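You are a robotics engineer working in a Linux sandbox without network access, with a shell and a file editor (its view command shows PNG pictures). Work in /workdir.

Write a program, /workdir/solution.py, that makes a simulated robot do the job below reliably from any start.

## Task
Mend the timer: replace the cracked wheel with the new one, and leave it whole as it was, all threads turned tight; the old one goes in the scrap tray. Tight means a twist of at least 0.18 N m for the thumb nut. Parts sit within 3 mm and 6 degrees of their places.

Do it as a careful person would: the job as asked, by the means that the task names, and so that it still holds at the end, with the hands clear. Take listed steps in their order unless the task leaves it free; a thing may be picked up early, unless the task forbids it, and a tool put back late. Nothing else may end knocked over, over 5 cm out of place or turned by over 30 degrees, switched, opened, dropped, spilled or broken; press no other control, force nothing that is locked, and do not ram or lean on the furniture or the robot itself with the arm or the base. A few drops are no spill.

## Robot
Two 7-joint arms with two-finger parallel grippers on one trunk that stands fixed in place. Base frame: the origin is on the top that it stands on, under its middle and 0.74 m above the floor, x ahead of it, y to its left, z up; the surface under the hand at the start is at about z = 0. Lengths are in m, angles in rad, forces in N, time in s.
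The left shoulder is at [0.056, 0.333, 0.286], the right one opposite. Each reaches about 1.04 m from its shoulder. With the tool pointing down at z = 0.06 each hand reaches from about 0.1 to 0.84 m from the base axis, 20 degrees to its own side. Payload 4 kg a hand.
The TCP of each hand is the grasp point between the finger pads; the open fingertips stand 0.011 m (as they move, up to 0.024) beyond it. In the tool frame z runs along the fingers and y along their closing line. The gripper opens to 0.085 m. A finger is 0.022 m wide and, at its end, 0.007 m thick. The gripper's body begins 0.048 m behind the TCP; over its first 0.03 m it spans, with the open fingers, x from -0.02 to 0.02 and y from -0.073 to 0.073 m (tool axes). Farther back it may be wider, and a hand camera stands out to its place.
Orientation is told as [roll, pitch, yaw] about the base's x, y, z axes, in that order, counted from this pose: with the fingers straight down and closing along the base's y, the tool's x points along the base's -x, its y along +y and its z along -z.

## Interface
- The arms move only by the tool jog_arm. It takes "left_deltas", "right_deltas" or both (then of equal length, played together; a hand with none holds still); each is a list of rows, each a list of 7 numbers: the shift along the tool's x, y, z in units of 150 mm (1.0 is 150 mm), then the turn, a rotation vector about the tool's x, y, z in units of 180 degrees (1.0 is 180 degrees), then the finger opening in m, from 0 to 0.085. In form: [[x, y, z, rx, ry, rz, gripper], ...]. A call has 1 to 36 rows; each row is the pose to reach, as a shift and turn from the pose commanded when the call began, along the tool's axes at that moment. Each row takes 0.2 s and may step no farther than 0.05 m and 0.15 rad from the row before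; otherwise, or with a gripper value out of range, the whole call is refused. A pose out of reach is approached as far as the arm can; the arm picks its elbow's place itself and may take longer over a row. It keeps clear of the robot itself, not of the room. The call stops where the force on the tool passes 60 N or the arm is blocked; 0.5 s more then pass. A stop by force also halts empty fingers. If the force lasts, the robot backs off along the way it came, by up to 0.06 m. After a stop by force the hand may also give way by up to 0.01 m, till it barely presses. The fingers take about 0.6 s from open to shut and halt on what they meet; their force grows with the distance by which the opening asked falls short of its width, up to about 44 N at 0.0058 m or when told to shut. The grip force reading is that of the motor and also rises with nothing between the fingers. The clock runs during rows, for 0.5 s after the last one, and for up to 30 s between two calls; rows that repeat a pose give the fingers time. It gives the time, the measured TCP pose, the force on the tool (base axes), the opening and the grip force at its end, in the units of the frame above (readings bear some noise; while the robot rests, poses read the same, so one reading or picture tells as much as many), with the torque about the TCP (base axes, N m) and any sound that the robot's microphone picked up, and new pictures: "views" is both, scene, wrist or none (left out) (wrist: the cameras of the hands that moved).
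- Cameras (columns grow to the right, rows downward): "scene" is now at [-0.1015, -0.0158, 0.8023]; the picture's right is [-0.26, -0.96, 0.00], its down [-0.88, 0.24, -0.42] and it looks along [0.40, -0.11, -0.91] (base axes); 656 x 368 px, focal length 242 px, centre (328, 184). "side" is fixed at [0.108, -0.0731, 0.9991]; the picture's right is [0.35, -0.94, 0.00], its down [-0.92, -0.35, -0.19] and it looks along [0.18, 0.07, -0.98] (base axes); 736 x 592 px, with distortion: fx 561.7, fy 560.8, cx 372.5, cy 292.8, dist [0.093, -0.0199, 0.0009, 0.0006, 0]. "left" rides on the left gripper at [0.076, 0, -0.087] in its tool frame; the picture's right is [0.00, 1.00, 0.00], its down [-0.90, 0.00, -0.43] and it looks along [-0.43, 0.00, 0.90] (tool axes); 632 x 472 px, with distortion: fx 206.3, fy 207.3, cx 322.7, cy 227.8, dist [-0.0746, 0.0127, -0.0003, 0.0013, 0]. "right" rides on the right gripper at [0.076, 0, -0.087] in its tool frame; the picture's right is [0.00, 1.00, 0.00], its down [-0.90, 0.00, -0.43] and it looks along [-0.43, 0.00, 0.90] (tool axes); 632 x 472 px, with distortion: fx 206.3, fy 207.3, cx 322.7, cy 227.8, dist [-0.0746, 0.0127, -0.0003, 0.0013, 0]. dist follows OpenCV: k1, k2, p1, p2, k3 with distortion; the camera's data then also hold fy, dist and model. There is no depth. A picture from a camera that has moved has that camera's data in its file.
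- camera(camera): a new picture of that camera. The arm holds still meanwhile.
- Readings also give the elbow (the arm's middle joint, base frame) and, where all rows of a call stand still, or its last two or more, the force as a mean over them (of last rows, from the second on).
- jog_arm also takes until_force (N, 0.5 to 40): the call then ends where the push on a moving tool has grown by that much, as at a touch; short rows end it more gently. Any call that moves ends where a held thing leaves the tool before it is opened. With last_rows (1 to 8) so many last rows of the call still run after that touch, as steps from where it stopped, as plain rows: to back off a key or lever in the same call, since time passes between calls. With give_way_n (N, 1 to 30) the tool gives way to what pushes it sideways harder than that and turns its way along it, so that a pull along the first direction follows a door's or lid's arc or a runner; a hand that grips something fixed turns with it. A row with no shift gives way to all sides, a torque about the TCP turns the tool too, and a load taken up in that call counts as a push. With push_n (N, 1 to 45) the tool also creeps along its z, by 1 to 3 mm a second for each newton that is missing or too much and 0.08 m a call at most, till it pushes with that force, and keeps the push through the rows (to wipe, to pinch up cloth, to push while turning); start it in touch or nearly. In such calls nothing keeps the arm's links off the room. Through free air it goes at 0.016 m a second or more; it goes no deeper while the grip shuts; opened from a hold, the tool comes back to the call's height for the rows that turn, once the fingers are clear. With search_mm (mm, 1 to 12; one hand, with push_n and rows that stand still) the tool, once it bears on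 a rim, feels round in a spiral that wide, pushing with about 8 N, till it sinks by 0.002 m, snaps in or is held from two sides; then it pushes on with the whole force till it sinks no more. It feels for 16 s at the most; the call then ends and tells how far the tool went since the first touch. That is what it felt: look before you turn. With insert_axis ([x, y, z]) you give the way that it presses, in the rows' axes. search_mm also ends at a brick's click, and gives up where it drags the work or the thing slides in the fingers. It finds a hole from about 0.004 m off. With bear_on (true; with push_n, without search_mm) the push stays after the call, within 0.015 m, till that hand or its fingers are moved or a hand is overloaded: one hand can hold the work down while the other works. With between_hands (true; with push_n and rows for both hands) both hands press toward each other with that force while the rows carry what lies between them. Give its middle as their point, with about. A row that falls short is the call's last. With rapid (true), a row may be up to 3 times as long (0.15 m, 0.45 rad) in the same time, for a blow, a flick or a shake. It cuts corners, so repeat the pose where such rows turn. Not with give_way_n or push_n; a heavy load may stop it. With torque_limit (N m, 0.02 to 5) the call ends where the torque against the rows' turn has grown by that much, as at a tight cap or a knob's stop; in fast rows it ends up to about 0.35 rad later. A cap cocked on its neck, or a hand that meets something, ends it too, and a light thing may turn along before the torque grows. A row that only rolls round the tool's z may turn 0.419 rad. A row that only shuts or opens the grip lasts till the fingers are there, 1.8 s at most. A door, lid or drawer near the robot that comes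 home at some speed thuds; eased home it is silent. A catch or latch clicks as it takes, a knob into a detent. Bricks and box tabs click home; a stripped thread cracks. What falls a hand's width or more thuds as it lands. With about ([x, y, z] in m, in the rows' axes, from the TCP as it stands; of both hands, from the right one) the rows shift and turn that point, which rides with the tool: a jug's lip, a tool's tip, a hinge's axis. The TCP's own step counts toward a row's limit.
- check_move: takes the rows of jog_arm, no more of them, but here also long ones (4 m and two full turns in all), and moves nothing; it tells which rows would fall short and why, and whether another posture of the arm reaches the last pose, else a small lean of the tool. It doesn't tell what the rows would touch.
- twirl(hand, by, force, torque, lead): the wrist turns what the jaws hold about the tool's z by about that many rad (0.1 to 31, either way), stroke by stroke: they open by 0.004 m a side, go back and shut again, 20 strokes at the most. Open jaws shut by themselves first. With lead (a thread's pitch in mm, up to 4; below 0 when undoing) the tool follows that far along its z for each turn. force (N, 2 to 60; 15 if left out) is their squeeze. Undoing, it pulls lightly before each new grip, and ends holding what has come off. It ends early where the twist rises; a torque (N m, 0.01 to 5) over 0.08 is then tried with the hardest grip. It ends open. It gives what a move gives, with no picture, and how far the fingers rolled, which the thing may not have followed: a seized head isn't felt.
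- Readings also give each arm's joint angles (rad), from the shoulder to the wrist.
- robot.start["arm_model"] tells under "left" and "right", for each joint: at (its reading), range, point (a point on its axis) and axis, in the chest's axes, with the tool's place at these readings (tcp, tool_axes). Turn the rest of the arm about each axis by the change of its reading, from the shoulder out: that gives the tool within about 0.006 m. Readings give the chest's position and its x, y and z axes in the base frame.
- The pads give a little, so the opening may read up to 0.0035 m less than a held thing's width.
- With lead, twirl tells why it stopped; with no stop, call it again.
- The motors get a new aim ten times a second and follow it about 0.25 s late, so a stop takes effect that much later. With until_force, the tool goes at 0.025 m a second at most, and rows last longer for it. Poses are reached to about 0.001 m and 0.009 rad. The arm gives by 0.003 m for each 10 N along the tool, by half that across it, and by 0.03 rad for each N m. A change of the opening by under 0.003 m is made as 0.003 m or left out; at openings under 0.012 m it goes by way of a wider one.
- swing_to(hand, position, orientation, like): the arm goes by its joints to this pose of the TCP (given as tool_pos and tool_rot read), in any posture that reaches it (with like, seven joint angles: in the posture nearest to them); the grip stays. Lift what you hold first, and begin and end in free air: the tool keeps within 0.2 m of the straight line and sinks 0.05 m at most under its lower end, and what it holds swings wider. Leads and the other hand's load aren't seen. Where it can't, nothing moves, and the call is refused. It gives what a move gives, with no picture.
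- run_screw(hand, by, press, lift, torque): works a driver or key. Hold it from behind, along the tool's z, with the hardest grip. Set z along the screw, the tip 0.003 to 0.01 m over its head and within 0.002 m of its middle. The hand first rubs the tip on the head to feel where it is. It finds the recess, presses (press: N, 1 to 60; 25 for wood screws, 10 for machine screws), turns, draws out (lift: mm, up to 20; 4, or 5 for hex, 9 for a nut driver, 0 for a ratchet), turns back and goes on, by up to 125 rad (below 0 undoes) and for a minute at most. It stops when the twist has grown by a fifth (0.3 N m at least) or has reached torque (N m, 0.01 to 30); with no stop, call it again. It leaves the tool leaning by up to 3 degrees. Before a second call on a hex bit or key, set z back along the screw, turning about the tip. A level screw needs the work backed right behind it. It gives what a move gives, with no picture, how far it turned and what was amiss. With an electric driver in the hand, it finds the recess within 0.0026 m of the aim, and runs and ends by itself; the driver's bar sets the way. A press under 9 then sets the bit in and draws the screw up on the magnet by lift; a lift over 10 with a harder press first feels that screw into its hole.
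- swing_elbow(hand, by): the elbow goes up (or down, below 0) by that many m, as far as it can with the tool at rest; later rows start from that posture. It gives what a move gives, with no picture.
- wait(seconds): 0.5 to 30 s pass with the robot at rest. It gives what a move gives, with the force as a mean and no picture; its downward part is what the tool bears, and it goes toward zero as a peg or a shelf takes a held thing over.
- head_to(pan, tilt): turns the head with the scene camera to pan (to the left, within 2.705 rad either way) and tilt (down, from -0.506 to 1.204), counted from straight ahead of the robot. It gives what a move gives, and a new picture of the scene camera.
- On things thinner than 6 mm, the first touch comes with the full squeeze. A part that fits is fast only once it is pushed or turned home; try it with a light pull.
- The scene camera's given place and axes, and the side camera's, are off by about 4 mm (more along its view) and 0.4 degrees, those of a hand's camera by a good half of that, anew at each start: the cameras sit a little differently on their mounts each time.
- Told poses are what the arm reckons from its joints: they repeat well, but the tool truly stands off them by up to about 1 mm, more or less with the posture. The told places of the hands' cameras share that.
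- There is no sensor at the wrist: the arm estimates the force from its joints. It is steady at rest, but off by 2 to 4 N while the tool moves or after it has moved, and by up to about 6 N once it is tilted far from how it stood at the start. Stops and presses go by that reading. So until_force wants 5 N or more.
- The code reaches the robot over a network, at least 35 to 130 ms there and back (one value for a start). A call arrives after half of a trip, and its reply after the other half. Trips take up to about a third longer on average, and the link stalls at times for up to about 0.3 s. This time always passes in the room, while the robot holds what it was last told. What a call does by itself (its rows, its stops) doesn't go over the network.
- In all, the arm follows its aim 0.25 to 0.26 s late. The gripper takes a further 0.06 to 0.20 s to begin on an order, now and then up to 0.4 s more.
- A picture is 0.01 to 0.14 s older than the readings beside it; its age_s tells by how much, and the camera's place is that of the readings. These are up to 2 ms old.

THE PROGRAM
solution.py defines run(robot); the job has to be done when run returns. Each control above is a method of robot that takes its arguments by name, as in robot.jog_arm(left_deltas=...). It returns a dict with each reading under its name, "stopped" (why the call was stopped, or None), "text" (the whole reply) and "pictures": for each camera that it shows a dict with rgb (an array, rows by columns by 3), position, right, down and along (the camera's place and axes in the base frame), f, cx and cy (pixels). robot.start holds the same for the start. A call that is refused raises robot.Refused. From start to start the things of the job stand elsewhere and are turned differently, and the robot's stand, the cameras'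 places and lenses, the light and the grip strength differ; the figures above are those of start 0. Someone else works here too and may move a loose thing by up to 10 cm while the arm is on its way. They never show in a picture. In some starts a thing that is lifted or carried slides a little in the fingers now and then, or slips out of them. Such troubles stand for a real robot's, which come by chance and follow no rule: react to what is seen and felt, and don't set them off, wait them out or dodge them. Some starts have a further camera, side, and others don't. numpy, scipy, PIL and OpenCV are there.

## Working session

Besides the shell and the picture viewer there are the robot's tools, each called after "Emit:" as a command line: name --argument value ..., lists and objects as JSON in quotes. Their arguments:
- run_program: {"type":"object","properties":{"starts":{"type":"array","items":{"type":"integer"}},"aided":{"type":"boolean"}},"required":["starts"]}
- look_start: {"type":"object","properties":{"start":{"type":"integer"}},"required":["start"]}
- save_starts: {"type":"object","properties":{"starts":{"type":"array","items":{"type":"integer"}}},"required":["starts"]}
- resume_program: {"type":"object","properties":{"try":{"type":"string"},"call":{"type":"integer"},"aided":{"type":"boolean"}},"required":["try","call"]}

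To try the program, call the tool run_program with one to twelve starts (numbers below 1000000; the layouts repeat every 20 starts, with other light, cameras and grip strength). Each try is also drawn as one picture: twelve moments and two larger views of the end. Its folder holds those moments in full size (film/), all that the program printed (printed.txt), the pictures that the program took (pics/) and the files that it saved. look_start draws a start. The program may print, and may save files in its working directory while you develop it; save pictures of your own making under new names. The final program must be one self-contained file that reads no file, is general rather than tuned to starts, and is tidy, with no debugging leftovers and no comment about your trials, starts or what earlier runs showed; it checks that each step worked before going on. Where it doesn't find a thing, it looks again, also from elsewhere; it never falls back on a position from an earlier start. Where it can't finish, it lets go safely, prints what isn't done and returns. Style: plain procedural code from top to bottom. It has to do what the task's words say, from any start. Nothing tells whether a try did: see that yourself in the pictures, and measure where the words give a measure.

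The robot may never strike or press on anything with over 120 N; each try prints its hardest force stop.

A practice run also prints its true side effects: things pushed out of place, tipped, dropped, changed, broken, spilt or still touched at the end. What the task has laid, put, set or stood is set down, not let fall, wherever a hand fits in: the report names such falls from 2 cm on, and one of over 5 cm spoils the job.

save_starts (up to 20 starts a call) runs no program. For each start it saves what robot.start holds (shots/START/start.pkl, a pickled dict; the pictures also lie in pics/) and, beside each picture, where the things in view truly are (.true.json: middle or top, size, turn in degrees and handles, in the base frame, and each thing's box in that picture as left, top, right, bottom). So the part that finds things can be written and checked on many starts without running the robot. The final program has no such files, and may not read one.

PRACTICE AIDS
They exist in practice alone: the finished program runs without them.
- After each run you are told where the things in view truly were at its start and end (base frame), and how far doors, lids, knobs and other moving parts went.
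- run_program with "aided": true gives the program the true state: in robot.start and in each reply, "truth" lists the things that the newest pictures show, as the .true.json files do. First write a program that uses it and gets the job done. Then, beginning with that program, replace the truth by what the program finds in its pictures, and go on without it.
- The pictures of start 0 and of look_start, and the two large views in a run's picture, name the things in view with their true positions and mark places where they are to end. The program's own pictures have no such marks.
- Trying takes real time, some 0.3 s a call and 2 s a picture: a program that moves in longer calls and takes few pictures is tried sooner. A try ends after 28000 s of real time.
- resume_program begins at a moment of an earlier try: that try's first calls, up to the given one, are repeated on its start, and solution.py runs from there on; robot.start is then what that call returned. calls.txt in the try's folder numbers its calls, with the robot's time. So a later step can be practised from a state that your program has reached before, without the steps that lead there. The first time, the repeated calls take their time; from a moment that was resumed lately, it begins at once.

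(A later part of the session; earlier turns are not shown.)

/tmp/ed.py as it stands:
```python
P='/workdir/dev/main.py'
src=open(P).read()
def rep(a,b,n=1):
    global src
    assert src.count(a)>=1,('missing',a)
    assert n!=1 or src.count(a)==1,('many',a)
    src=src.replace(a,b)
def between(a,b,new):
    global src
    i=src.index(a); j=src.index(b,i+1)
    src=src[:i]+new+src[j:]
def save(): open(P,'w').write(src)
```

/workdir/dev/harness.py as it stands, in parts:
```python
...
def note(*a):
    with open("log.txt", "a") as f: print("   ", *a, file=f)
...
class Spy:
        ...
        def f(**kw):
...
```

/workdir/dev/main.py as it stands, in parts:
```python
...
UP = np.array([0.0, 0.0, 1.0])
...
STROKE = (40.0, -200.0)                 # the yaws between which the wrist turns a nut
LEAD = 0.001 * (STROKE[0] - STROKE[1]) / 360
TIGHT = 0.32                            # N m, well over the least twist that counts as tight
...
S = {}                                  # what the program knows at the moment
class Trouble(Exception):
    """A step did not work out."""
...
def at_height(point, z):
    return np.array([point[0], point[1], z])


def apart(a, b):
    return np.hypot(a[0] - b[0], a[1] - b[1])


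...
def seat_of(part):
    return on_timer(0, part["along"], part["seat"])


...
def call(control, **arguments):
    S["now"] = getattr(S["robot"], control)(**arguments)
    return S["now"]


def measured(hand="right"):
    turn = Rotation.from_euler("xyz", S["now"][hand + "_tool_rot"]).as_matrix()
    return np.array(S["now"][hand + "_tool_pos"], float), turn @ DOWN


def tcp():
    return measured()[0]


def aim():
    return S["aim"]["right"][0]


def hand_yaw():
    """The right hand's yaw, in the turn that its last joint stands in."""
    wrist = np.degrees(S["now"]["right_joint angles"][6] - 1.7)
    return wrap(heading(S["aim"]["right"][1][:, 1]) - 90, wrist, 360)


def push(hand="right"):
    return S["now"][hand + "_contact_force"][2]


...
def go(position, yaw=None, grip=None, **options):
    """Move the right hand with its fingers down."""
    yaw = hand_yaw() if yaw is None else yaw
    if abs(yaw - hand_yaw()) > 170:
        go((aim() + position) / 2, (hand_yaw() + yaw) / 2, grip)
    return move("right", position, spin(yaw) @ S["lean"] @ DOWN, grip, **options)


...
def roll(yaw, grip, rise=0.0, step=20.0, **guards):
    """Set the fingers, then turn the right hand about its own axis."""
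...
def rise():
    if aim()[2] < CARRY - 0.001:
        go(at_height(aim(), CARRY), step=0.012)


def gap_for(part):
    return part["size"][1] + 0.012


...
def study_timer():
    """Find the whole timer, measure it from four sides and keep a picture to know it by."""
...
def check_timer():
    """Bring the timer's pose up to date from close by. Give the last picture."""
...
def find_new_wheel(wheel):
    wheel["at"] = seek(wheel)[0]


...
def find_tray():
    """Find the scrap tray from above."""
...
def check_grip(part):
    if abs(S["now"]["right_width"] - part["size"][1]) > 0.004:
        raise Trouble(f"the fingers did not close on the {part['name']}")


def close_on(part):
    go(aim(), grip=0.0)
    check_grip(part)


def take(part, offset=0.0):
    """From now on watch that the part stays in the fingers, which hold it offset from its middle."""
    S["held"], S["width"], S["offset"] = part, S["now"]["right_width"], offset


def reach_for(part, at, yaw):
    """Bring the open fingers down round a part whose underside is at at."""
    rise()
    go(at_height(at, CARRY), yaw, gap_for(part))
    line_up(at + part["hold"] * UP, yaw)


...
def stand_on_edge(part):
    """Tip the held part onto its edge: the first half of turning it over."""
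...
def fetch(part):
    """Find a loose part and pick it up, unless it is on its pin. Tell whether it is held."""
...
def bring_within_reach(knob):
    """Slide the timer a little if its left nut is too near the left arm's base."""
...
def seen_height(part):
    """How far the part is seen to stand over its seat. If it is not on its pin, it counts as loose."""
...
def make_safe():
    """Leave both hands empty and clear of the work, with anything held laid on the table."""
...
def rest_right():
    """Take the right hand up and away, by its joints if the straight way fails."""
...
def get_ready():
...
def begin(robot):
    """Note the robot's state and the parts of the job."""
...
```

Emit:
run_program --starts '[50,52,54,55,56,57]' --aided true

```text
start 50: the program ran to its end; ended at 1017 s after 497 calls; force stops 0; side effects: none; picture: runs/022_start50/film.png
truly, at the start (base frame, m): timer bridge middle [0.29, 0.1, 0.05], turned -90.0 degrees; new wheel middle [0.43, 0.087, 0.007], turned 86.0 degrees; timer gear middle [0.29, 0.053, 0.037], turned -90.0 degrees; thumb nut middle [0.29, 0.18, 0.061], turned -90.0 degrees; thumb nut middle [0.29, 0.02, 0.061], turned -90.0 degrees; winding knob middle [0.29, 0.1, 0.066], turned -90.0 degrees; cracked wheel middle [0.29, 0.1, 0.037], turned -90.0 degrees; meter scrap top [0.306, -0.198, 0.004], turned -131.0 degrees; leaflet middle [0.635, 0.236, 0.133], turned -94.0 degrees; token timer chassis middle [0.29, 0.1, 0.034], turned -90.0 degrees; scrap tray middle [0.306, -0.198, 0.015], turned -131.0 degrees; repairs book middle [0.65, 0.62, 0.007], turned -10.0 degrees
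truly, at the end (base frame, m): timer bridge middle [0.289, 0.1, 0.05], turned -90.0 degrees; new wheel middle [0.289, 0.099, 0.037], turned 89.0 degrees; timer gear middle [0.289, 0.052, 0.037], turned -90.0 degrees; thumb nut middle [0.29, 0.179, 0.061], turned 141.0 degrees; thumb nut middle [0.289, 0.019, 0.061], turned -171.0 degrees; winding knob middle [0.289, 0.099, 0.066], turned -90.0 degrees; cracked wheel middle [0.307, -0.198, 0.011], turned -45.0 degrees; meter scrap top [0.306, -0.198, 0.004], turned -131.0 degrees; scrap tray middle [0.306, -0.198, 0.015], turned -131.0 degrees; token timer chassis middle [0.289, 0.099, 0.034], turned -90.0 degrees; repairs book middle [0.65, 0.62, 0.007], turned -10.0 degrees
screw the left nut on: the left nut slipped out of the fingers
The timer is mended.
right nut 0.23/0 0.36/0 0.43/-1 0.41/-1 0.56/-1 0.5/-1 0.62/-1 0.35/-1 0.47/-2 0.7/-2
left nut 0.2/0 0.19/0 0.17/0 0.25/0 0.26/0 0.19/0 0.18/0 0.18/0 0.13/0 0.14/0 0.15/0 0.21/0 0.17/0 0.28/0 0.35/0 0.37/0 0.51/0 0.4/0 0.43/0 0.54/0 0.39/-1 0.64/-1 0.54/-1 0.55/-2 0.42/-2 0.54/-2 0.52/-3 0.46/-4

start 52: the program ran to its end; ended at 1025 s after 512 calls; force stops 0; side effects: none; picture: runs/022_start52/film.png
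truly, at the start (base frame, m): timer bridge middle [0.24, 0.05, 0.05], turned -90.0 degrees; ratchet gear middle [0.24, 0.095, 0.037], turned -90.0 degrees; new wheel middle [0.376, 0.038, 0.007], turned 94.0 degrees; timer gear middle [0.24, 0.003, 0.037], turned -90.0 degrees; thumb nut middle [0.24, 0.13, 0.061], turned -90.0 degrees; thumb nut middle [0.24, -0.03, 0.061], turned -90.0 degrees; winding knob middle [0.24, 0.05, 0.066], turned -90.0 degrees; cracked wheel middle [0.24, 0.05, 0.037], turned -90.0 degrees; meter scrap top [0.177, -0.137, 0.004], turned 179.0 degrees; leaflet middle [0.525, 0.079, 0.133], turned -89.0 degrees; token timer chassis middle [0.24, 0.05, 0.034], turned -90.0 degrees; scrap tray middle [0.177, -0.137, 0.015], turned 179.0 degrees
truly, at the end (base frame, m): timer bridge middle [0.242, 0.049, 0.05], turned -90.0 degrees; ratchet gear middle [0.241, 0.094, 0.037], turned -90.0 degrees; new wheel middle [0.242, 0.049, 0.037], turned 91.0 degrees; timer gear middle [0.241, 0.002, 0.037], turned -90.0 degrees; thumb nut middle [0.242, 0.129, 0.061], turned 167.0 degrees; thumb nut middle [0.241, -0.031, 0.061], turned 140.0 degrees; winding knob middle [0.242, 0.049, 0.066], turned -90.0 degrees; cracked wheel middle [0.177, -0.138, 0.011], turned -91.0 degrees; meter scrap top [0.177, -0.137, 0.004], turned 179.0 degrees; leaflet middle [0.525, 0.079, 0.133], turned -89.0 degrees; scrap tray middle [0.177, -0.137, 0.015], turned 179.0 degrees; repairs book middle [0.6, 0.57, 0.007], turned -10.0 degrees; token timer chassis middle [0.242, 0.049, 0.034], turned -90.0 degrees
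The timer is mended.
right nut 0.07/0 0.19/0 0.12/0 0.13/0 0.09/0 0.05/0 -0.02/0 0.04/0 0.01/0 -0.02/0 -0.3/0 -0.07/0 -0.02/0 0.0/0 0.12/0 0.12/0 0.22/0 0.4/0 0.29/0 0.58/0 0.6/0 0.31/0 0.33/-1 0.5/-1 0.56/-1 0.48/-2 0.44/-2 0.27/-2 0.32/-3 0.34/-3 0.3/-3 0.41/-3 0.57/-4
left nut 0.14/0 0.29/-1 0.26/-1 0.31/-1 0.11/-1 0.05/-1 0.23/-1 0.32/-2 0.27/-2 0.24/-2 0.28/-2 0.29/-2 0.26/-2 0.37/-2 0.23/-2 0.19/-2 0.08/-2 0.27/-2 0.24/-2 0.17/-2 0.08/-2 0.27/-2 0.21/-2 0.08/-2 -0.02/-2 0.07/-2 -0.05/-2 -0.02/-2 -0.05/-2 0.04/-2 0.07/-2 -0.05/-2 0.2/-2 0.19/-2 0.1/-2 0.32/-2 0.18/-2 0.38/-3 0.48/-3

start 54: the program ran to its end; ended at 1092 s after 525 calls; force stops 0; side effects: none; picture: runs/022_start54/film.png
truly, at the start (base frame, m): timer bridge middle [0.29, 0.1, 0.05], turned -90.0 degrees; new wheel middle [0.327, -0.085, 0.007], turned 128.0 degrees; timer gear middle [0.29, 0.053, 0.037], turned -90.0 degrees; thumb nut middle [0.29, 0.18, 0.061], turned -90.0 degrees; thumb nut middle [0.29, 0.02, 0.061], turned -90.0 degrees; winding knob middle [0.29, 0.1, 0.066], turned -90.0 degrees; cracked wheel middle [0.29, 0.1, 0.037], turned -90.0 degrees; meter scrap top [0.32, -0.23, 0.004], turned -90.0 degrees; leaflet middle [0.533, 0.026, 0.133], turned -91.0 degrees; scrap tray middle [0.32, -0.23, 0.015], turned -90.0 degrees; token timer chassis middle [0.29, 0.1, 0.034], turned -90.0 degrees
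truly, at the end (base frame, m): timer bridge middle [0.288, 0.099, 0.05], turned -90.0 degrees; new wheel middle [0.289, 0.098, 0.037], turned 91.0 degrees; timer gear middle [0.289, 0.051, 0.037], turned -90.0 degrees; thumb nut middle [0.289, 0.178, 0.061], turned 143.0 degrees; thumb nut middle [0.289, 0.018, 0.061], turned -156.0 degrees; winding knob middle [0.289, 0.098, 0.066], turned -90.0 degrees; cracked wheel middle [0.321, -0.229, 0.011], turned 0.0 degrees; meter scrap top [0.32, -0.23, 0.004], turned -90.0 degrees; leaflet middle [0.533, 0.026, 0.133], turned -91.0 degrees; scrap tray middle [0.32, -0.23, 0.015], turned -90.0 degrees; token timer chassis middle [0.289, 0.098, 0.034], turned -90.0 degrees; repairs book middle [0.65, 0.62, 0.007], turned -10.0 degrees
fit the new wheel: the fingers did not close on the new wheel
The timer is mended.
right nut 0.15/0 0.24/0 0.08/0 0.16/-1 0.0/-1 0.06/-1 0.11/-1 0.13/-1 0.07/-1 0.19/-1 0.07/-1 0.0/-1 0.0/-1 0.22/-1 0.13/-1 0.01/-1 0.13/-1 0.05/-1 0.0/-1 -0.08/-1 -0.01/-1 0.03/-1 -0.07/-1 -0.04/-1 -0.06/-1 -0.23/-1 -0.24/-1 -0.09/-1 -0.09/-1 0.06/-1 0.15/-1 0.22/-2 0.19/-2 -0.06/-2 0.07/-2 0.08/-2 0.32/-2 0.19/-3 0.11/-3
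left nut 0.27/0 0.16/0 0.23/0 0.19/0 0.08/0 0.11/0 0.07/0 0.16/0 0.13/0 0.13/0 0.26/0 0.29/0 0.25/0 0.29/0 0.17/0 -0.01/0 0.19/0 0.29/-1 0.46/-1 0.3/-1 0.28/-2 0.21/-2 0.69/-3 0.54/-3 0.62/-4

start 55: the program ran to its end; ended at 2081 s after 543 calls; force stops 0; side effects: meter chassis is still touched; picture: runs/022_start55/film.png
truly, at the start (base frame, m): timer bridge middle [0.19, 0.2, 0.05], turned -90.0 degrees; ratchet gear middle [0.19, 0.245, 0.037], turned -90.0 degrees; new wheel middle [0.251, 0.011, 0.007], turned 48.0 degrees; timer gear middle [0.19, 0.153, 0.037], turned -90.0 degrees; thumb nut middle [0.19, 0.28, 0.061], turned -90.0 degrees; thumb nut middle [0.19, 0.12, 0.061], turned -90.0 degrees; winding knob middle [0.19, 0.2, 0.066], turned -90.0 degrees; cracked wheel middle [0.19, 0.2, 0.037], turned -90.0 degrees; meter scrap top [0.22, -0.13, 0.004], turned -90.0 degrees; leaflet middle [0.462, 0.081, 0.133], turned -92.0 degrees; scrap tray middle [0.22, -0.13, 0.015], turned -90.0 degrees; token timer chassis middle [0.19, 0.2, 0.034], turned -90.0 degrees; repairs book middle [0.55, 0.72, 0.007], turned -10.0 degrees
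truly, at the end (base frame, m): timer bridge middle [0.221, 0.187, 0.05], turned -90.0 degrees; ratchet gear middle [0.22, 0.233, 0.037], turned -89.0 degrees; new wheel middle [0.22, 0.188, 0.037], turned 90.0 degrees; timer gear middle [0.221, 0.141, 0.037], turned -90.0 degrees; thumb nut middle [0.22, 0.268, 0.061], turned -133.0 degrees; thumb nut middle [0.31, 0.05, 0.007], turned 109.0 degrees; winding knob middle [0.161, 0.02, 0.011], turned -145.0 degrees; cracked wheel middle [0.219, -0.132, 0.011], turned 5.0 degrees; meter scrap top [0.219, -0.132, 0.004], turned -90.0 degrees; token timer chassis middle [0.221, 0.188, 0.034], turned -89.0 degrees; leaflet middle [0.462, 0.081, 0.133], turned -92.0 degrees; scrap tray middle [0.219, -0.132, 0.015], turned -90.0 degrees; repairs book middle [0.55, 0.72, 0.007], turned -10.0 degrees
screw the left nut on: the left nut slipped out of the fingers
screw the left nut on: the left nut does not get tight
screw the left nut on: the left nut does not get tight
screw the left nut on: the left nut does not get tight
screw the left nut on: the left nut does not get tight
screw the left nut on: the left nut does not get tight
screw the left nut on: the left nut does not get tight
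Not done: screw the left nut on; screw the right nut on; press the knob on; slide the timer back
Traceback (most recent call last):
  File "solution.py", line 1489, in run
    try: _run(Spy(robot))
         ~~~~^^^^^^^^^^^^
  File "solution.py", line 1497, in _run
    close_on(nut)
    ~~~~~~~~^^^^^
  File "solution.py", line 879, in close_on
    check_grip(part)
    ~~~~~~~~~~^^^^^^
  File "solution.py", line 874, in check_grip
    raise Trouble(f"the fingers did not close on the {part['name']}")
<run_path>.Trouble: the fingers did not close on the right nut

start 56: the program ran to its end; ended at 1002 s after 492 calls; force stops 0; side effects: none; picture: runs/022_start56/film.png
truly, at the start (base frame, m): timer bridge middle [0.19, 0.1, 0.05], turned -90.0 degrees; ratchet gear middle [0.19, 0.145, 0.037], turned -90.0 degrees; new wheel middle [0.257, -0.088, 0.007], turned 93.0 degrees; timer gear middle [0.19, 0.053, 0.037], turned -90.0 degrees; thumb nut middle [0.19, 0.18, 0.061], turned -90.0 degrees; thumb nut middle [0.19, 0.02, 0.061], turned -90.0 degrees; winding knob middle [0.19, 0.1, 0.066], turned -90.0 degrees; cracked wheel middle [0.19, 0.1, 0.037], turned -90.0 degrees; meter scrap top [0.13, -0.142, 0.004], turned -149.0 degrees; leaflet middle [0.447, 0.07, 0.133], turned -105.0 degrees; repairs book middle [0.55, 0.62, 0.007], turned -10.0 degrees; porch mug middle [0.55, -0.45, 0.048], turned 50.0 degrees
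truly, at the end (base frame, m): timer bridge middle [0.189, 0.1, 0.05], turned -90.0 degrees; ratchet gear middle [0.19, 0.144, 0.037], turned -90.0 degrees; new wheel middle [0.189, 0.1, 0.037], turned 90.0 degrees; timer gear middle [0.189, 0.052, 0.037], turned -90.0 degrees; thumb nut middle [0.19, 0.179, 0.061], turned 123.0 degrees; thumb nut middle [0.189, 0.019, 0.061], turned 124.0 degrees; winding knob middle [0.189, 0.099, 0.066], turned -90.0 degrees; cracked wheel middle [0.129, -0.145, 0.011], turned -60.0 degrees; meter scrap top [0.13, -0.142, 0.004], turned -149.0 degrees; leaflet middle [0.447, 0.07, 0.133], turned -105.0 degrees; repairs book middle [0.55, 0.62, 0.007], turned -10.0 degrees; scrap tray middle [0.13, -0.142, 0.015], turned -149.0 degrees; porch mug middle [0.55, -0.45, 0.048], turned 50.0 degrees
fit the bridge: the fingers did not close on the bridge
The timer is mended.
right nut -0.06/0 0.01/-1 0.23/-1 0.05/-1 0.22/-1 0.11/-2 0.2/-2 0.11/-2 0.13/-2 0.08/-2 0.1/-3 -0.03/-3 0.06/-3 0.12/-3 0.13/-3 -0.15/-3 0.11/-4
left nut 0.21/0 0.44/0 0.36/-1 0.47/-1 0.5/-1 0.46/-1 0.33/-2 0.34/-2 0.5/-2 0.22/-2 0.18/-2 0.25/-2 0.22/-3 0.3/-3 0.19/-3 0.46/-3 0.13/-3 0.18/-3 0.14/-3 0.17/-4

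start 57: the program ran to its end; ended at 1069 s after 535 calls; force stops 0; side effects: none; picture: runs/022_start57/film.png
truly, at the start (base frame, m): timer bridge middle [0.29, 0.1, 0.05], turned -90.0 degrees; ratchet gear middle [0.29, 0.145, 0.037], turned -90.0 degrees; new wheel middle [0.356, -0.103, 0.007], turned 35.0 degrees; timer gear middle [0.29, 0.053, 0.037], turned -90.0 degrees; thumb nut middle [0.29, 0.18, 0.061], turned -90.0 degrees; thumb nut middle [0.29, 0.02, 0.061], turned -90.0 degrees; winding knob middle [0.29, 0.1, 0.066], turned -90.0 degrees; cracked wheel middle [0.29, 0.1, 0.037], turned -90.0 degrees; meter scrap top [0.32, -0.23, 0.004], turned -90.0 degrees; leaflet middle [0.608, 0.028, 0.133], turned -74.0 degrees; scrap tray middle [0.32, -0.23, 0.015], turned -90.0 degrees; token timer chassis middle [0.29, 0.1, 0.034], turned -90.0 degrees
truly, at the end (base frame, m): timer bridge middle [0.288, 0.1, 0.05], turned -90.0 degrees; ratchet gear middle [0.288, 0.145, 0.037], turned -90.0 degrees; new wheel middle [0.288, 0.1, 0.037], turned 90.0 degrees; timer gear middle [0.289, 0.053, 0.037], turned -90.0 degrees; thumb nut middle [0.288, 0.18, 0.061], turned 129.0 degrees; thumb nut middle [0.289, 0.02, 0.061], turned -165.0 degrees; winding knob middle [0.289, 0.1, 0.066], turned -89.0 degrees; cracked wheel middle [0.319, -0.23, 0.011], turned 0.0 degrees; meter scrap top [0.32, -0.23, 0.004], turned -90.0 degrees; scrap tray middle [0.32, -0.23, 0.015], turned -90.0 degrees; leaflet middle [0.608, 0.028, 0.133], turned -74.0 degrees; token timer chassis middle [0.289, 0.1, 0.034], turned -90.0 degrees; repairs book middle [0.65, 0.62, 0.007], turned -10.0 degrees
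fit the new wheel: the fingers did not close on the new wheel
screw the right nut on: the right nut slipped out of the fingers
The timer is mended.
right nut 0.32/0 0.43/0 0.56/0 0.37/-1 0.36/-1 0.31/-1 0.26/-1 0.3/-2 0.33/-2 0.3/-2 0.42/-2 0.28/-2 0.32/-3 0.33/-3 0.27/-3 0.32/-3 0.26/-3 0.28/-3 0.1/-3 0.16/-4
left nut 0.02/0 0.24/0 0.15/0 0.27/0 0.25/-1 0.19/-1 0.15/-1 0.09/-1 0.16/-1 0.12/-1 0.05/-1 0.21/-1 0.22/-2 -0.02/-2 0.03/-2 0.13/-2 0.16/-2 -0.08/-2 0.0/-2 0.2/-2 0.12/-2 0.01/-2 0.09/-2 -0.07/-2 -0.06/-2 -0.12/-2 -0.28/-2 -0.14/-2 -0.13/-2 -0.18/-2 -0.32/-2 -0.32/-2 -0.29/-2 -0.23/-2 -0.08/-2 -0.2/-2 -0.05/-2 -0.14/-2 -0.05/-2
```

```bash
cd /workdir; awk '/===== screw the left nut/{p=1} p' runs/022_start55/log.txt | grep "twir\|TRUE thumb nut (\[0.2[12]\|!!!!\|heard\|LIES\|torque_limit\|lowered\|measured" | sed 's/ q\[[^]]*\]//; s/hand by force torque lead//' | cut -c1-210 | head -70
```

```text
    measured left nut [0.3198 0.2591 0.0003] 0.0
    LIES left nut flat [0.3198 0.2591 0.    ]
    !!!!! the left nut slipped out of the fingers
    measured left nut [0.321  0.2372 0.0028] 180.0
    LIES left nut on edge [0.3192 0.2416 0.    ]
    measured left nut [ 0.2384 -0.0086 -0.0029] 45.0
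    LIES left nut flat [ 0.2384 -0.0086  0.    ]
        TRUE thumb nut ([0.22, 0.268, 0.086], -32.0, 180)
        TRUE thumb nut ([0.219, 0.268, 0.086], -32.0, 180)
        TRUE thumb nut ([0.219, 0.268, 0.083], -32.0, 180)
        TRUE thumb nut ([0.22, 0.268, 0.081], -32.0, 180)
        TRUE thumb nut ([0.22, 0.267, 0.079], -32.0, 180)
        TRUE thumb nut ([0.22, 0.267, 0.077], -32.0, 180)
        TRUE thumb nut ([0.22, 0.267, 0.061], -32.0, 180)
        TRUE thumb nut ([0.22, 0.268, 0.061], -32.0, 179)
    lowered left nut [0.4333 0.38   2.6   ]
#336 jog_ r16 t636.9 [0.2201, 0.2678, 0.0835] [0.002, 0.002, 2.793] F[-0.5, 0.5, 2.3] Mz -0.06 w 0.0248 torque_limit
        TRUE thumb nut ([0.22, 0.268, 0.061], 88.0, 180)
#339 jog_ r16 t646.9 [0.2205, 0.267, 0.0834] [-0.01, -0.002, 2.787] F[1.9, 0.0, 0.7] Mz -0.08 w 0.0255 torque_limit
        TRUE thumb nut ([0.219, 0.268, 0.062], -152.0, 179)
        TRUE thumb nut ([0.219, 0.268, 0.061], -152.0, 180)
#344 twir r0 t692.0 [0.2197, 0.2669, 0.0815] [-0.009, -0.003, 2.164] F[0.2, 0.8, 1.0] Mz -0.14 w 0.0381  >>fingers rolled: 9.006  >>strokes: 4
        TRUE thumb nut ([0.22, 0.267, 0.061], 52.0, 180)
#347 twir r0 t732.9 [0.2205, 0.2676, 0.0826] [0.0, 0.003, 2.165] F[-0.6, 1.5, 1.7] Mz -0.13 w 0.0385  >>fingers rolled: 9.006  >>strokes: 4
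        TRUE thumb nut ([0.221, 0.268, 0.061], -104.0, 180)
#350 twir r0 t774.5 [0.22, 0.2674, 0.082] [0.008, -0.006, 2.169] F[-0.7, -0.7, 1.9] Mz -0.01 w 0.0385  >>fingers rolled: 9.006  >>strokes: 4
        TRUE thumb nut ([0.22, 0.267, 0.061], 98.0, 180)
#353 twir r0 t815.5 [0.22, 0.2675, 0.0811] [0.0, -0.005, 2.167] F[0.2, 1.6, 0.0] Mz -0.1 w 0.0381  >>fingers rolled: 9.006  >>strokes: 4
        TRUE thumb nut ([0.22, 0.267, 0.061], -57.0, 180)
#356 twir r0 t856.5 [0.2196, 0.2671, 0.0812] [-0.002, -0.002, 2.159] F[0.5, 0.7, 0.1] Mz -0.14 w 0.0389  >>fingers rolled: 9.006  >>strokes: 4
        TRUE thumb nut ([0.22, 0.267, 0.061], 148.0, 180)
    !!!!! the left nut does not get tight
    measured left nut [0.2194 0.2666 0.0517] 90.7
#378 twir r0 t930.7 [0.22, 0.267, 0.0822] [-0.007, -0.005, 2.166] F[1.8, 0.7, 2.1] Mz -0.08 w 0.0385  >>fingers rolled: 9.006  >>strokes: 4
        TRUE thumb nut ([0.22, 0.267, 0.061], -10.0, 180)
#381 twir r0 t972.0 [0.2197, 0.2673, 0.0816] [0.002, -0.007, 2.178] F[0.0, 0.7, 1.4] Mz -0.09 w 0.0381  >>fingers rolled: 9.006  >>strokes: 4
        TRUE thumb nut ([0.22, 0.267, 0.061], -165.0, 180)
#384 twir r0 t1013.4 [0.2198, 0.2676, 0.0813] [0.005, 0.004, 2.161] F[1.0, -0.1, 0.1] Mz -0.01 w 0.0389  >>fingers rolled: 9.006  >>strokes: 4
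        TRUE thumb nut ([0.22, 0.268, 0.061], 39.0, 180)
#387 twir r0 t1054.6 [0.2203, 0.2671, 0.0807] [-0.003, -0.002, 2.157] F[0.0, 0.5, 1.3] Mz -0.08 w 0.0385  >>fingers rolled: 9.006  >>strokes: 4
        TRUE thumb nut ([0.22, 0.267, 0.061], -118.0, 180)
#390 twir r0 t1095.9 [0.2198, 0.2687, 0.0817] [0.005, 0.002, 2.175] F[-2.3, 0.3, 1.3] Mz -0.09 w 0.0381  >>fingers rolled: 9.006  >>strokes: 4
        TRUE thumb nut ([0.22, 0.268, 0.061], 88.0, 180)
    !!!!! the left nut does not get tight
    measured left nut [0.2194 0.2677 0.0515] 90.6
#412 twir r0 t1171.6 [0.22, 0.2675, 0.0826] [-0.002, -0.009, 2.17] F[-1.6, 1.4, 0.7] Mz -0.05 w 0.0385  >>fingers rolled: 9.006  >>strokes: 4
        TRUE thumb nut ([0.22, 0.267, 0.061], -64.0, 180)
#415 twir r0 t1212.9 [0.2199, 0.2677, 0.0811] [0.003, 0.007, 2.166] F[2.6, 0.8, 1.6] Mz -0.07 w 0.0389  >>fingers rolled: 9.006  >>strokes: 4
        TRUE thumb nut ([0.22, 0.268, 0.061], 142.0, 180)
#418 twir r0 t1254.2 [0.2209, 0.2676, 0.082] [0.005, 0.0, 2.164] F[-0.5, 1.5, 2.7] Mz -0.02 w 0.0381  >>fingers rolled: 9.006  >>strokes: 4
        TRUE thumb nut ([0.22, 0.268, 0.061], -18.0, 180)
#421 twir r0 t1295.4 [0.2194, 0.2675, 0.0822] [0.0, 0.0, 2.166] F[-1.9, 1.9, 1.0] Mz -0.05 w 0.0385  >>fingers rolled: 9.006  >>strokes: 4
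        TRUE thumb nut ([0.219, 0.268, 0.061], -172.0, 180)
#424 twir r0 t1336.8 [0.2197, 0.2686, 0.0824] [0.0, 0.0, 2.173] F[1.0, -0.5, 0.3] Mz -0.07 w 0.0389  >>fingers rolled: 9.006  >>strokes: 4
        TRUE thumb nut ([0.22, 0.268, 0.061], 33.0, 180)
    !!!!! the left nut does not get tight
    measured left nut [0.2193 0.2676 0.0512] 90.7
#446 twir r0 t1411.3 [0.2189, 0.2673, 0.0811] [-0.002, 0.001, 2.17] F[0.5, 1.5, 4.1] Mz -0.1 w 0.0381  >>fingers rolled: 9.006  >>strokes: 4
        TRUE thumb nut ([0.219, 0.268, 0.061], -128.0, 180)
#449 twir r0 t1452.6 [0.2193, 0.2678, 0.0829] [-0.002, -0.007, 2.171] F[1.3, -0.5, -0.1] Mz -0.06 w 0.0385  >>fingers rolled: 9.006  >>strokes: 4
        TRUE thumb nut ([0.219, 0.267, 0.061], 77.0, 180)
#452 twir r0 t1493.8 [0.2193, 0.2687, 0.0815] [-0.002, 0.0, 2.164] F[-0.5, -0.8, 1.1] Mz 0.05 w 0.0389  >>fingers rolled: 9.006  >>strokes: 4
        TRUE thumb nut ([0.219, 0.269, 0.061], -78.0, 180)
#455 twir r0 t1535.1 [0.2189, 0.2684, 0.0814] [0.01, -0.004, 2.159] F[-0.4, 1.4, 2.0] Mz -0.01 w 0.0381  >>fingers rolled: 9.006  >>strokes: 4
        TRUE thumb nut ([0.219, 0.268, 0.061], 124.0, 180)
#458 twir r0 t1576.3 [0.2198, 0.2677, 0.0812] [0.002, 0.0, 2.164] F[1.7, 2.1, 0.5] Mz 0.07 w 0.0389  >>fingers rolled: 9.006  >>strokes: 4
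        TRUE thumb nut ([0.22, 0.267, 0.061], -19.0, 180)
    !!!!! the left nut does not get tight
    measured left nut [0.2197 0.2667 0.0513] 90.6
#480 twir r0 t1650.8 [0.2204, 0.2681, 0.0819] [0.002, -0.005, 2.164] F[-1.4, 1.7, 1.1] Mz -0.1 w 0.0389  >>fingers rolled: 9.006  >>strokes: 4
```

```bash
cd /workdir && for r in 50 52 54 56 57; do echo "== $r"; grep -A2 "twir" runs/022_start$r/log.txt | grep "twir\|TRUE thumb" | sed 's/ q\[[^]]*\]//; s/hand by force torque lead//; s/\] \[[^]]*\] F/] F/; s/the twist at the wrist rose to the//' | cut -c1-190; done
```

```text
== 50
#316 twir r0 t701.5 [0.2897, 0.1797, 0.0804] F[0.1, 1.6, -0.5] Mz -0.08 w 0.0388  STOP  torque asked for >>fingers rolled: 8.657  >>strokes: 5
        TRUE thumb nut ([0.29, 0.179, 0.061], 145.0, 0)
#380 twir r0 t864.1 [0.2888, 0.0194, 0.08] F[0.0, 1.0, 0.0] Mz 0.06 w 0.0381  STOP  torque asked for >>fingers rolled: 1.361  >>strokes: 4
        TRUE thumb nut ([0.289, 0.019, 0.061], -169.0, 0)
== 52
#301 twir r0 t663.3 [0.2426, 0.1298, 0.0813] F[0.2, 0.1, -0.3] Mz -0.13 w 0.0376  STOP  torque asked for >>fingers rolled: 4.224  >>strokes: 4
        TRUE thumb nut ([0.242, 0.129, 0.061], 169.0, 0)
        TRUE thumb nut ([0.329, -0.281, 0.007], 80.0, 0)
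#359 twir r0 t833.1 [0.2415, -0.0302, 0.0794] F[0.3, -0.1, -1.0] Mz -0.05 w 0.0376  STOP  torque asked for >>fingers rolled: 8.412  >>strokes: 5
        TRUE thumb nut ([0.241, -0.031, 0.061], 144.0, 0)
== 54
#320 twir r0 t705.6 [0.2883, 0.1796, 0.0798] F[-0.7, -2.7, -0.9] Mz 0.06 w 0.0374  >>fingers rolled: 9.006  >>strokes: 4
        TRUE thumb nut ([0.289, 0.178, 0.062], 16.0, 0)
        TRUE thumb nut ([0.158, -0.06, 0.007], 111.0, 0)
#323 twir r0 t738.9 [0.2889, 0.1786, 0.0818] F[-0.8, -1.4, -0.4] Mz 0.07 w 0.0389  STOP  torque asked for >>fingers rolled: 4.032  >>strokes: 4
        TRUE thumb nut ([0.289, 0.178, 0.061], 147.0, 0)
#381 twir r0 t907.9 [0.2889, 0.0183, 0.0799] F[-0.6, -2.0, -1.0] Mz -0.03 w 0.0385  STOP  torque asked for >>fingers rolled: 8.343  >>strokes: 5
        TRUE thumb nut ([0.289, 0.018, 0.061], -153.0, 0)
== 56
#316 twir r0 t687.8 [0.1896, 0.1789, 0.0804] F[1.0, -1.9, 2.0] Mz 0.13 w 0.0378  STOP  torque asked for >>fingers rolled: 4.817  >>strokes: 4
        TRUE thumb nut ([0.19, 0.179, 0.061], 127.0, 0)
        TRUE thumb nut ([0.339, -0.27, 0.007], 80.0, 0)
#378 twir r0 t851.4 [0.1892, 0.0193, 0.0802] F[1.6, -0.8, 0.8] Mz 0.12 w 0.0378  STOP  torque asked for >>fingers rolled: 4.241  >>strokes: 4
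        TRUE thumb nut ([0.189, 0.019, 0.061], 128.0, 0)
== 57
#317 twir r0 t691.1 [0.2882, 0.1796, 0.0801] F[-0.6, -1.3, -0.7] Mz 0.21 w 0.0389  STOP  torque asked for >>fingers rolled: 8.779  >>strokes: 5
        TRUE thumb nut ([0.288, 0.18, 0.061], 131.0, 0)
#401 twir r0 t902.9 [0.289, 0.0196, 0.0806] F[1.8, -1.4, -0.4] Mz 0.09 w 0.0389  STOP  torque asked for >>fingers rolled: 8.779  >>strokes: 5
        TRUE thumb nut ([0.289, 0.02, 0.061], -162.0, 0)
```

```bash
cd /workdir && grep -h "lowered.*nut" runs/0{15,16,18,19,20,22}*/log.txt | sed 's/.*\[//; s/\]//' | awk '{printf "%.1f\n",$3}' | sort -n | uniq -c | tr '\n' ';'; echo; sed -n 314,318p runs/022_start57/calls.txt; grep -n "^#31[5-7] " runs/022_start57/log.txt | cut -c1-100
cat > solution.py <<'E'
import numpy as np
def run(robot):
    def yaw(r):
        p = np.array(r["right_tool_pos"][:2])
        return min((t for t in r["truth"] if t["name"] == "thumb nut"), key=lambda t: np.linalg.norm(t["centre"][:2] - p))["yaw"]
    robot.camera(camera="right")
    for by, torque in ((14, 0.09), (1, 0.12), (1, 0.18), (1, 0.18), (1, 0.25), (1, 0.32), (1, 0.32), (1, 0.4), (1, 0.5), (1, 0.65), (1, 0.8)):
        r = robot.twirl(hand="right", by=by, force=25, torque=torque, lead=1.0)
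        print(torque, "nut yaw", yaw(r), r["stopped"], [l for l in r["text"].split("\n") if l.startswith(("fingers", "heard"))])
E
```

```text
      1 -0.6;      1 -0.4;      1 -0.2;      1 -0.1;      1 0.0;      1 0.1;      1 0.2;      2 0.4;      1 0.5;      1 2.6;      1 5.3;      2 5.5;      1 5.6;      7 5.7;      6 5.8;      7 5.9;     11 6.0;     11 6.1;      3 6.2;      5 6.3;      4 6.4;      2 6.5;      1 6.6;      2 6.7;      1 6.8;      1 6.9;      1 7.0;      1 7.6;      1 7.8;      1 7.9;      2 9.1;      1 9.2;      2 9.3;      2 9.8;      1 10.3;      1 10.8;      1 11.5;
314 641.2 s jog_arm
315 644.8 s jog_arm
316 645.6 s jog_arm
317 691.1 s twirl
318 692.3 s jog_arm
618:#315 jog_ r15 t644.8 [0.2876, 0.1805, 0.0822] [0.0, -0.002, -1.407] F[1.5, -0.5, -0.3] Mz 0.12 w
619:#316 jog_ r1 t645.6 [0.2874, 0.1805, 0.0816] [0.0, -0.001, -1.403] F[1.5, -0.5, -0.5] Mz 0.11 w 
620:#317 twir r0 t691.1 [0.2882, 0.1796, 0.0801] [-0.002, -0.002, 2.878] F[-0.6, -1.3, -0.7] Mz 0.21
```

Emit:
resume_program --try "022_start57" --call 316 --aided true

```text
start 57: the program ran to its end; ended at 797 s after 12 calls; force stops 0; side effects: none; picture: runs/023_start57/film.png
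truly, at the start (base frame, m): timer bridge middle [0.29, 0.1, 0.05], turned -90.0 degrees; ratchet gear middle [0.29, 0.145, 0.037], turned -90.0 degrees; new wheel middle [0.356, -0.103, 0.007], turned 35.0 degrees; timer gear middle [0.29, 0.053, 0.037], turned -90.0 degrees; thumb nut middle [0.29, 0.18, 0.061], turned -90.0 degrees; thumb nut middle [0.29, 0.02, 0.061], turned -90.0 degrees; winding knob middle [0.29, 0.1, 0.066], turned -90.0 degrees; cracked wheel middle [0.29, 0.1, 0.037], turned -90.0 degrees; meter scrap top [0.32, -0.23, 0.004], turned -90.0 degrees; leaflet middle [0.608, 0.028, 0.133], turned -74.0 degrees; scrap tray middle [0.32, -0.23, 0.015], turned -90.0 degrees; token timer chassis middle [0.29, 0.1, 0.034], turned -90.0 degrees
truly, at the end (base frame, m): timer bridge middle [0.288, 0.1, 0.05], turned -90.0 degrees; ratchet gear middle [0.289, 0.145, 0.037], turned -90.0 degrees; new wheel middle [0.288, 0.1, 0.037], turned 90.0 degrees; timer gear middle [0.289, 0.053, 0.037], turned -90.0 degrees; thumb nut middle [0.288, 0.18, 0.061], turned 123.0 degrees; thumb nut middle [0.25, -0.069, 0.007], turned 108.0 degrees; winding knob middle [0.161, 0.061, 0.011], turned -145.0 degrees; cracked wheel middle [0.319, -0.23, 0.011], turned 0.0 degrees; meter scrap top [0.32, -0.23, 0.004], turned -90.0 degrees; token timer chassis middle [0.289, 0.1, 0.034], turned -90.0 degrees; leaflet middle [0.608, 0.028, 0.133], turned -74.0 degrees; scrap tray middle [0.32, -0.23, 0.015], turned -90.0 degrees; repairs book middle [0.65, 0.62, 0.007], turned -10.0 degrees
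0.09 nut yaw 143.0 the twist at the wrist rose to the torque asked for ['fingers rolled: 8.412']
0.12 nut yaw 141.0 the twist at the wrist rose to the torque asked for ['fingers rolled: 0.017']
0.18 nut yaw 141.0 the twist at the wrist rose to the torque asked for ['fingers rolled: 0.0']
0.18 nut yaw 141.0 the twist at the wrist rose to the torque asked for ['fingers rolled: 0.017']
0.25 nut yaw 138.0 the twist at the wrist rose to the torque asked for ['fingers rolled: 0.017']
0.32 nut yaw 130.0 the twist at the wrist rose to the torque asked for ['fingers rolled: 0.035']
0.32 nut yaw 128.0 the twist at the wrist rose to the torque asked for ['fingers rolled: 0.035']
0.4 nut yaw 126.0 the twist at the wrist rose to the torque asked for ['fingers rolled: 0.035']
0.5 nut yaw 125.0 the twist at the wrist rose to the torque asked for ['fingers rolled: 0.017']
0.65 nut yaw 124.0 None ['fingers rolled: 0.995']
0.8 nut yaw 123.0 None ['fingers rolled: 0.995']
```

```bash
cd /workdir && cat > /tmp/e9.py <<'E'
exec(open('/tmp/ed.py').read())
between('def unscrew(nut):','def lift_off','''def comes_free(nut):
    """Lift the gripped nut lightly. Tell whether it follows; if so, it counts as held."""
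    nut["at"], start, height = seat_of(nut), aim(), tcp()[2]
    go(start + 0.005 * UP)
    if tcp()[2] > height + 0.0025 and push() > -8:
        take(nut)
        return True
    go(start)
    return False


def unscrew(nut):
    """Turn a nut back, stroke by stroke, until it follows a light lift."""
    reach_for(nut, seat_of(nut), STROKE[1])
    for stroke in range(18):
        roll(STROKE[0], 0.0, rise=LEAD if stroke < 10 else 0.0)
        check_grip(nut)
        if stroke >= 9 and comes_free(nut):
            return
        roll(STROKE[1], gap_for(nut))
    raise Trouble(f"the {nut['name']} does not come off")


''')
between('def screw_on(nut):','def press_on','''def check_thread(nut):
    """A gripped nut that is down on the bridge and still lifts off is upside down: tip it over."""
    if comes_free(nut):
        rise()
        stand_on_edge(nut)
        raise Trouble(f"the {nut['name']} takes no hold on the thread, as when it is upside down")


def tighten(nut):
    """Turn a nut that is nearly down until it is tight."""
    home = seat_of(nut) + (nut["hold"] + 0.0005) * UP
    for _ in range(5):
        go(aim(), np.mean(STROKE), gap_for(nut))
        go(home)
        reply = call("twirl", hand="right", by=9.0, force=25, torque=TIGHT, lead=1.0)
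        S["aim"]["right"] = measured()
        if "torque asked" in (reply["stopped"] or ""):
            return
    go(home, STROKE[0], gap_for(nut))
    close_on(nut)
    check_thread(nut)
    raise Trouble(f"the {nut['name']} does not get tight")


def screw_on(nut):
    """Set a nut on its stud, run it down in long strokes and turn it tight."""
    if nut["at"] is not None and fetch(nut):
        insert(nut, STROKE[0])
        if tcp()[2] < nut["seat"] + nut["hold"] + 0.004:
            check_thread(nut)
        if apart(tcp(), seat_of(nut)) > 0.0015:
            go(aim(), grip=gap_for(nut))
            go(at_height(seat_of(nut), aim()[2]))
    else:
        check_timer()
        reach_for(nut, seat_of(nut) + max(seen_height(nut), 0) * UP, STROKE[0])
    home, z = seat_of(nut) + nut["hold"] * UP, tcp()[2]
    while z > home[2] + 0.0015:
        z -= LEAD
        resisted = roll(STROKE[1], 0.0, rise=z - aim()[2], step=17, torque_limit=0.4)
        check_grip(nut)
        roll(STROKE[0], gap_for(nut))
        go(at_height(home, z), STROKE[0])
        if resisted:
            break
    tighten(nut)
    rise()
    if abs(seen_height(nut)) > 0.002:
        raise Trouble(f"the {nut['name']} is not down on the bridge")
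    nut["at"] = None


''')
save()
E
python /tmp/e9.py
cat > dev/t_spin.py <<'E'
_insert, _ud = insert, upside_down
C = {"flip": True, "slide": True}
def insert(part, yaw):
    _insert(part, yaw)
    if C["slide"]:
        C["slide"] = False
        go(aim(), grip=gap_for(part)); go(aim() + 0.0045 * UP); go(aim(), grip=0.0)
def upside_down(pictures, part):
    if C["flip"] and "nut" in part["name"]:
        C["flip"] = False; print("forced flip"); return True
    return _ud(pictures, part)
def attempt(name, f, *a):
    for S["failures"] in range(7):
        note("=====", name)
        try:
            f(*a); S["failures"] = 0; print(name, "ok"); return True
        except (Trouble, S["robot"].Refused) as t:
            print(name, t); note("!!!!!", t); S["failures"] += 1; make_safe()
    return False
def _run(robot):
    knob, rn, ln, bridge, old, new = begin(robot)
    get_ready(); study_timer(); find_tray(); find_new_wheel(new)
    bring_within_reach(knob)
    nut = ln if S["timer"][0] < 0.27 else rn
    attempt("knob off", remove, knob, pull_off)
    attempt("nut off", remove, nut, unscrew)
    attempt("nut on", screw_on, nut)
    rest_right()
E
dev/build dev/t_spin.py
```

```text
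1537 solution.py
```

Emit:
run_program --starts '[55,57]' --aided true

```text
start 55: the program ran to its end; ended at 677 s after 319 calls; force stops 0; side effects: none; picture: runs/024_start55/film.png
truly, at the start (base frame, m): timer bridge middle [0.19, 0.2, 0.05], turned -90.0 degrees; ratchet gear middle [0.19, 0.245, 0.037], turned -90.0 degrees; new wheel middle [0.251, 0.011, 0.007], turned 48.0 degrees; timer gear middle [0.19, 0.153, 0.037], turned -90.0 degrees; thumb nut middle [0.19, 0.28, 0.061], turned -90.0 degrees; thumb nut middle [0.19, 0.12, 0.061], turned -90.0 degrees; winding knob middle [0.19, 0.2, 0.066], turned -90.0 degrees; cracked wheel middle [0.19, 0.2, 0.037], turned -90.0 degrees; meter scrap top [0.22, -0.13, 0.004], turned -90.0 degrees; leaflet middle [0.462, 0.081, 0.133], turned -92.0 degrees; scrap tray middle [0.22, -0.13, 0.015], turned -90.0 degrees; token timer chassis middle [0.19, 0.2, 0.034], turned -90.0 degrees; repairs book middle [0.55, 0.72, 0.007], turned -10.0 degrees
truly, at the end (base frame, m): timer bridge middle [0.22, 0.189, 0.05], turned -88.0 degrees; ratchet gear middle [0.218, 0.234, 0.037], turned -88.0 degrees; new wheel middle [0.251, 0.011, 0.007], turned 48.0 degrees; timer gear middle [0.221, 0.142, 0.037], turned -89.0 degrees; thumb nut middle [0.218, 0.269, 0.061], turned -147.0 degrees; thumb nut middle [0.222, 0.109, 0.061], turned -88.0 degrees; winding knob middle [0.16, 0.021, 0.011], turned -146.0 degrees; cracked wheel middle [0.22, 0.189, 0.037], turned -89.0 degrees; meter scrap top [0.22, -0.13, 0.004], turned -90.0 degrees; leaflet middle [0.463, 0.081, 0.133], turned -92.0 degrees; porch mug middle [0.55, -0.35, 0.048], turned 50.0 degrees; scrap tray middle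 [0.22, -0.13, 0.015], turned -90.0 degrees; repairs book middle [0.55, 0.72, 0.007], turned -10.0 degrees
knob off ok
nut off ok
forced flip
nut on the left nut takes no hold on the thread, as when it is upside down
nut on ok

start 57: the program ran to its end; ended at 701 s after 351 calls; force stops 0; side effects: none; picture: runs/024_start57/film.png
truly, at the start (base frame, m): timer bridge middle [0.29, 0.1, 0.05], turned -90.0 degrees; ratchet gear middle [0.29, 0.145, 0.037], turned -90.0 degrees; new wheel middle [0.356, -0.103, 0.007], turned 35.0 degrees; timer gear middle [0.29, 0.053, 0.037], turned -90.0 degrees; thumb nut middle [0.29, 0.18, 0.061], turned -90.0 degrees; thumb nut middle [0.29, 0.02, 0.061], turned -90.0 degrees; winding knob middle [0.29, 0.1, 0.066], turned -90.0 degrees; cracked wheel middle [0.29, 0.1, 0.037], turned -90.0 degrees; meter scrap top [0.32, -0.23, 0.004], turned -90.0 degrees; leaflet middle [0.608, 0.028, 0.133], turned -74.0 degrees; scrap tray middle [0.32, -0.23, 0.015], turned -90.0 degrees; token timer chassis middle [0.29, 0.1, 0.034], turned -90.0 degrees
truly, at the end (base frame, m): timer bridge middle [0.29, 0.099, 0.05], turned -90.0 degrees; ratchet gear middle [0.29, 0.144, 0.037], turned -90.0 degrees; new wheel middle [0.356, -0.103, 0.007], turned 35.0 degrees; timer gear middle [0.29, 0.052, 0.037], turned -90.0 degrees; thumb nut middle [0.29, 0.179, 0.061], turned -90.0 degrees; thumb nut middle [0.29, 0.019, 0.061], turned -157.0 degrees; winding knob middle [0.421, 0.101, 0.011], turned -145.0 degrees; cracked wheel middle [0.29, 0.099, 0.037], turned -90.0 degrees; meter scrap top [0.32, -0.23, 0.004], turned -90.0 degrees; scrap tray middle [0.32, -0.23, 0.015], turned -90.0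 degrees; leaflet middle [0.608, 0.028, 0.133], turned -74.0 degrees; token timer chassis middle [0.29, 0.099, 0.034], turned -90.0 degrees; repairs book middle [0.65, 0.62, 0.007], turned -10.0 degrees
knob off ok
nut off ok
forced flip
nut on the right nut slipped out of the fingers
nut on the right nut takes no hold on the thread, as when it is upside down
nut on the right nut slipped out of the fingers
nut on ok
```

```bash
cd /workdir && grep -c twir runs/024_start5[57]/log.txt; cat > dev/t_chaos2.py <<'E'
_job = _run
_go = go
C = {}
def go(position, yaw=None, grip=None, **options):
    part = S["held"]
    if part and C["drops"].get(part["name"]) and apart(position, aim()) > 0.04 and not options.get("until_force"):
        share = C["rng"].random()
        where = aim() + share * (np.array(position) - aim())
        if C["rng"].random() < (0.7 if apart(where, S["timer"]) < 0.11 else 0.25):
            C["drops"][part["name"]] -= 1
            y = hand_yaw() if yaw is None else yaw
            _go(where, hand_yaw() + share * (y - hand_yaw()))
            note("FORCED DROP", part["name"], tcp())
            S["robot"].jog_arm(right_deltas=[[0, 0, 0, 0, 0, 0, min(S["width"] + 0.008, 0.085)]])
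            return _go(aim(), None, 0.0)
    return _go(position, yaw, grip, **options)
def _run(robot):
    C["rng"] = np.random.default_rng(int(np.asarray(robot.start["pictures"]["right"]["rgb"]).sum()))
    C["drops"] = {n: 1 for n in ["knob", "left nut", "right nut", "new wheel", "bridge", "cracked wheel"]}
    _job(robot)
_print = print
def print(text):
    if "slipped out" not in str(text): _print(text)
E
dev/build dev/t_chaos2.py
```

```text
runs/024_start55/log.txt:1
runs/024_start57/log.txt:1
1532 solution.py
```

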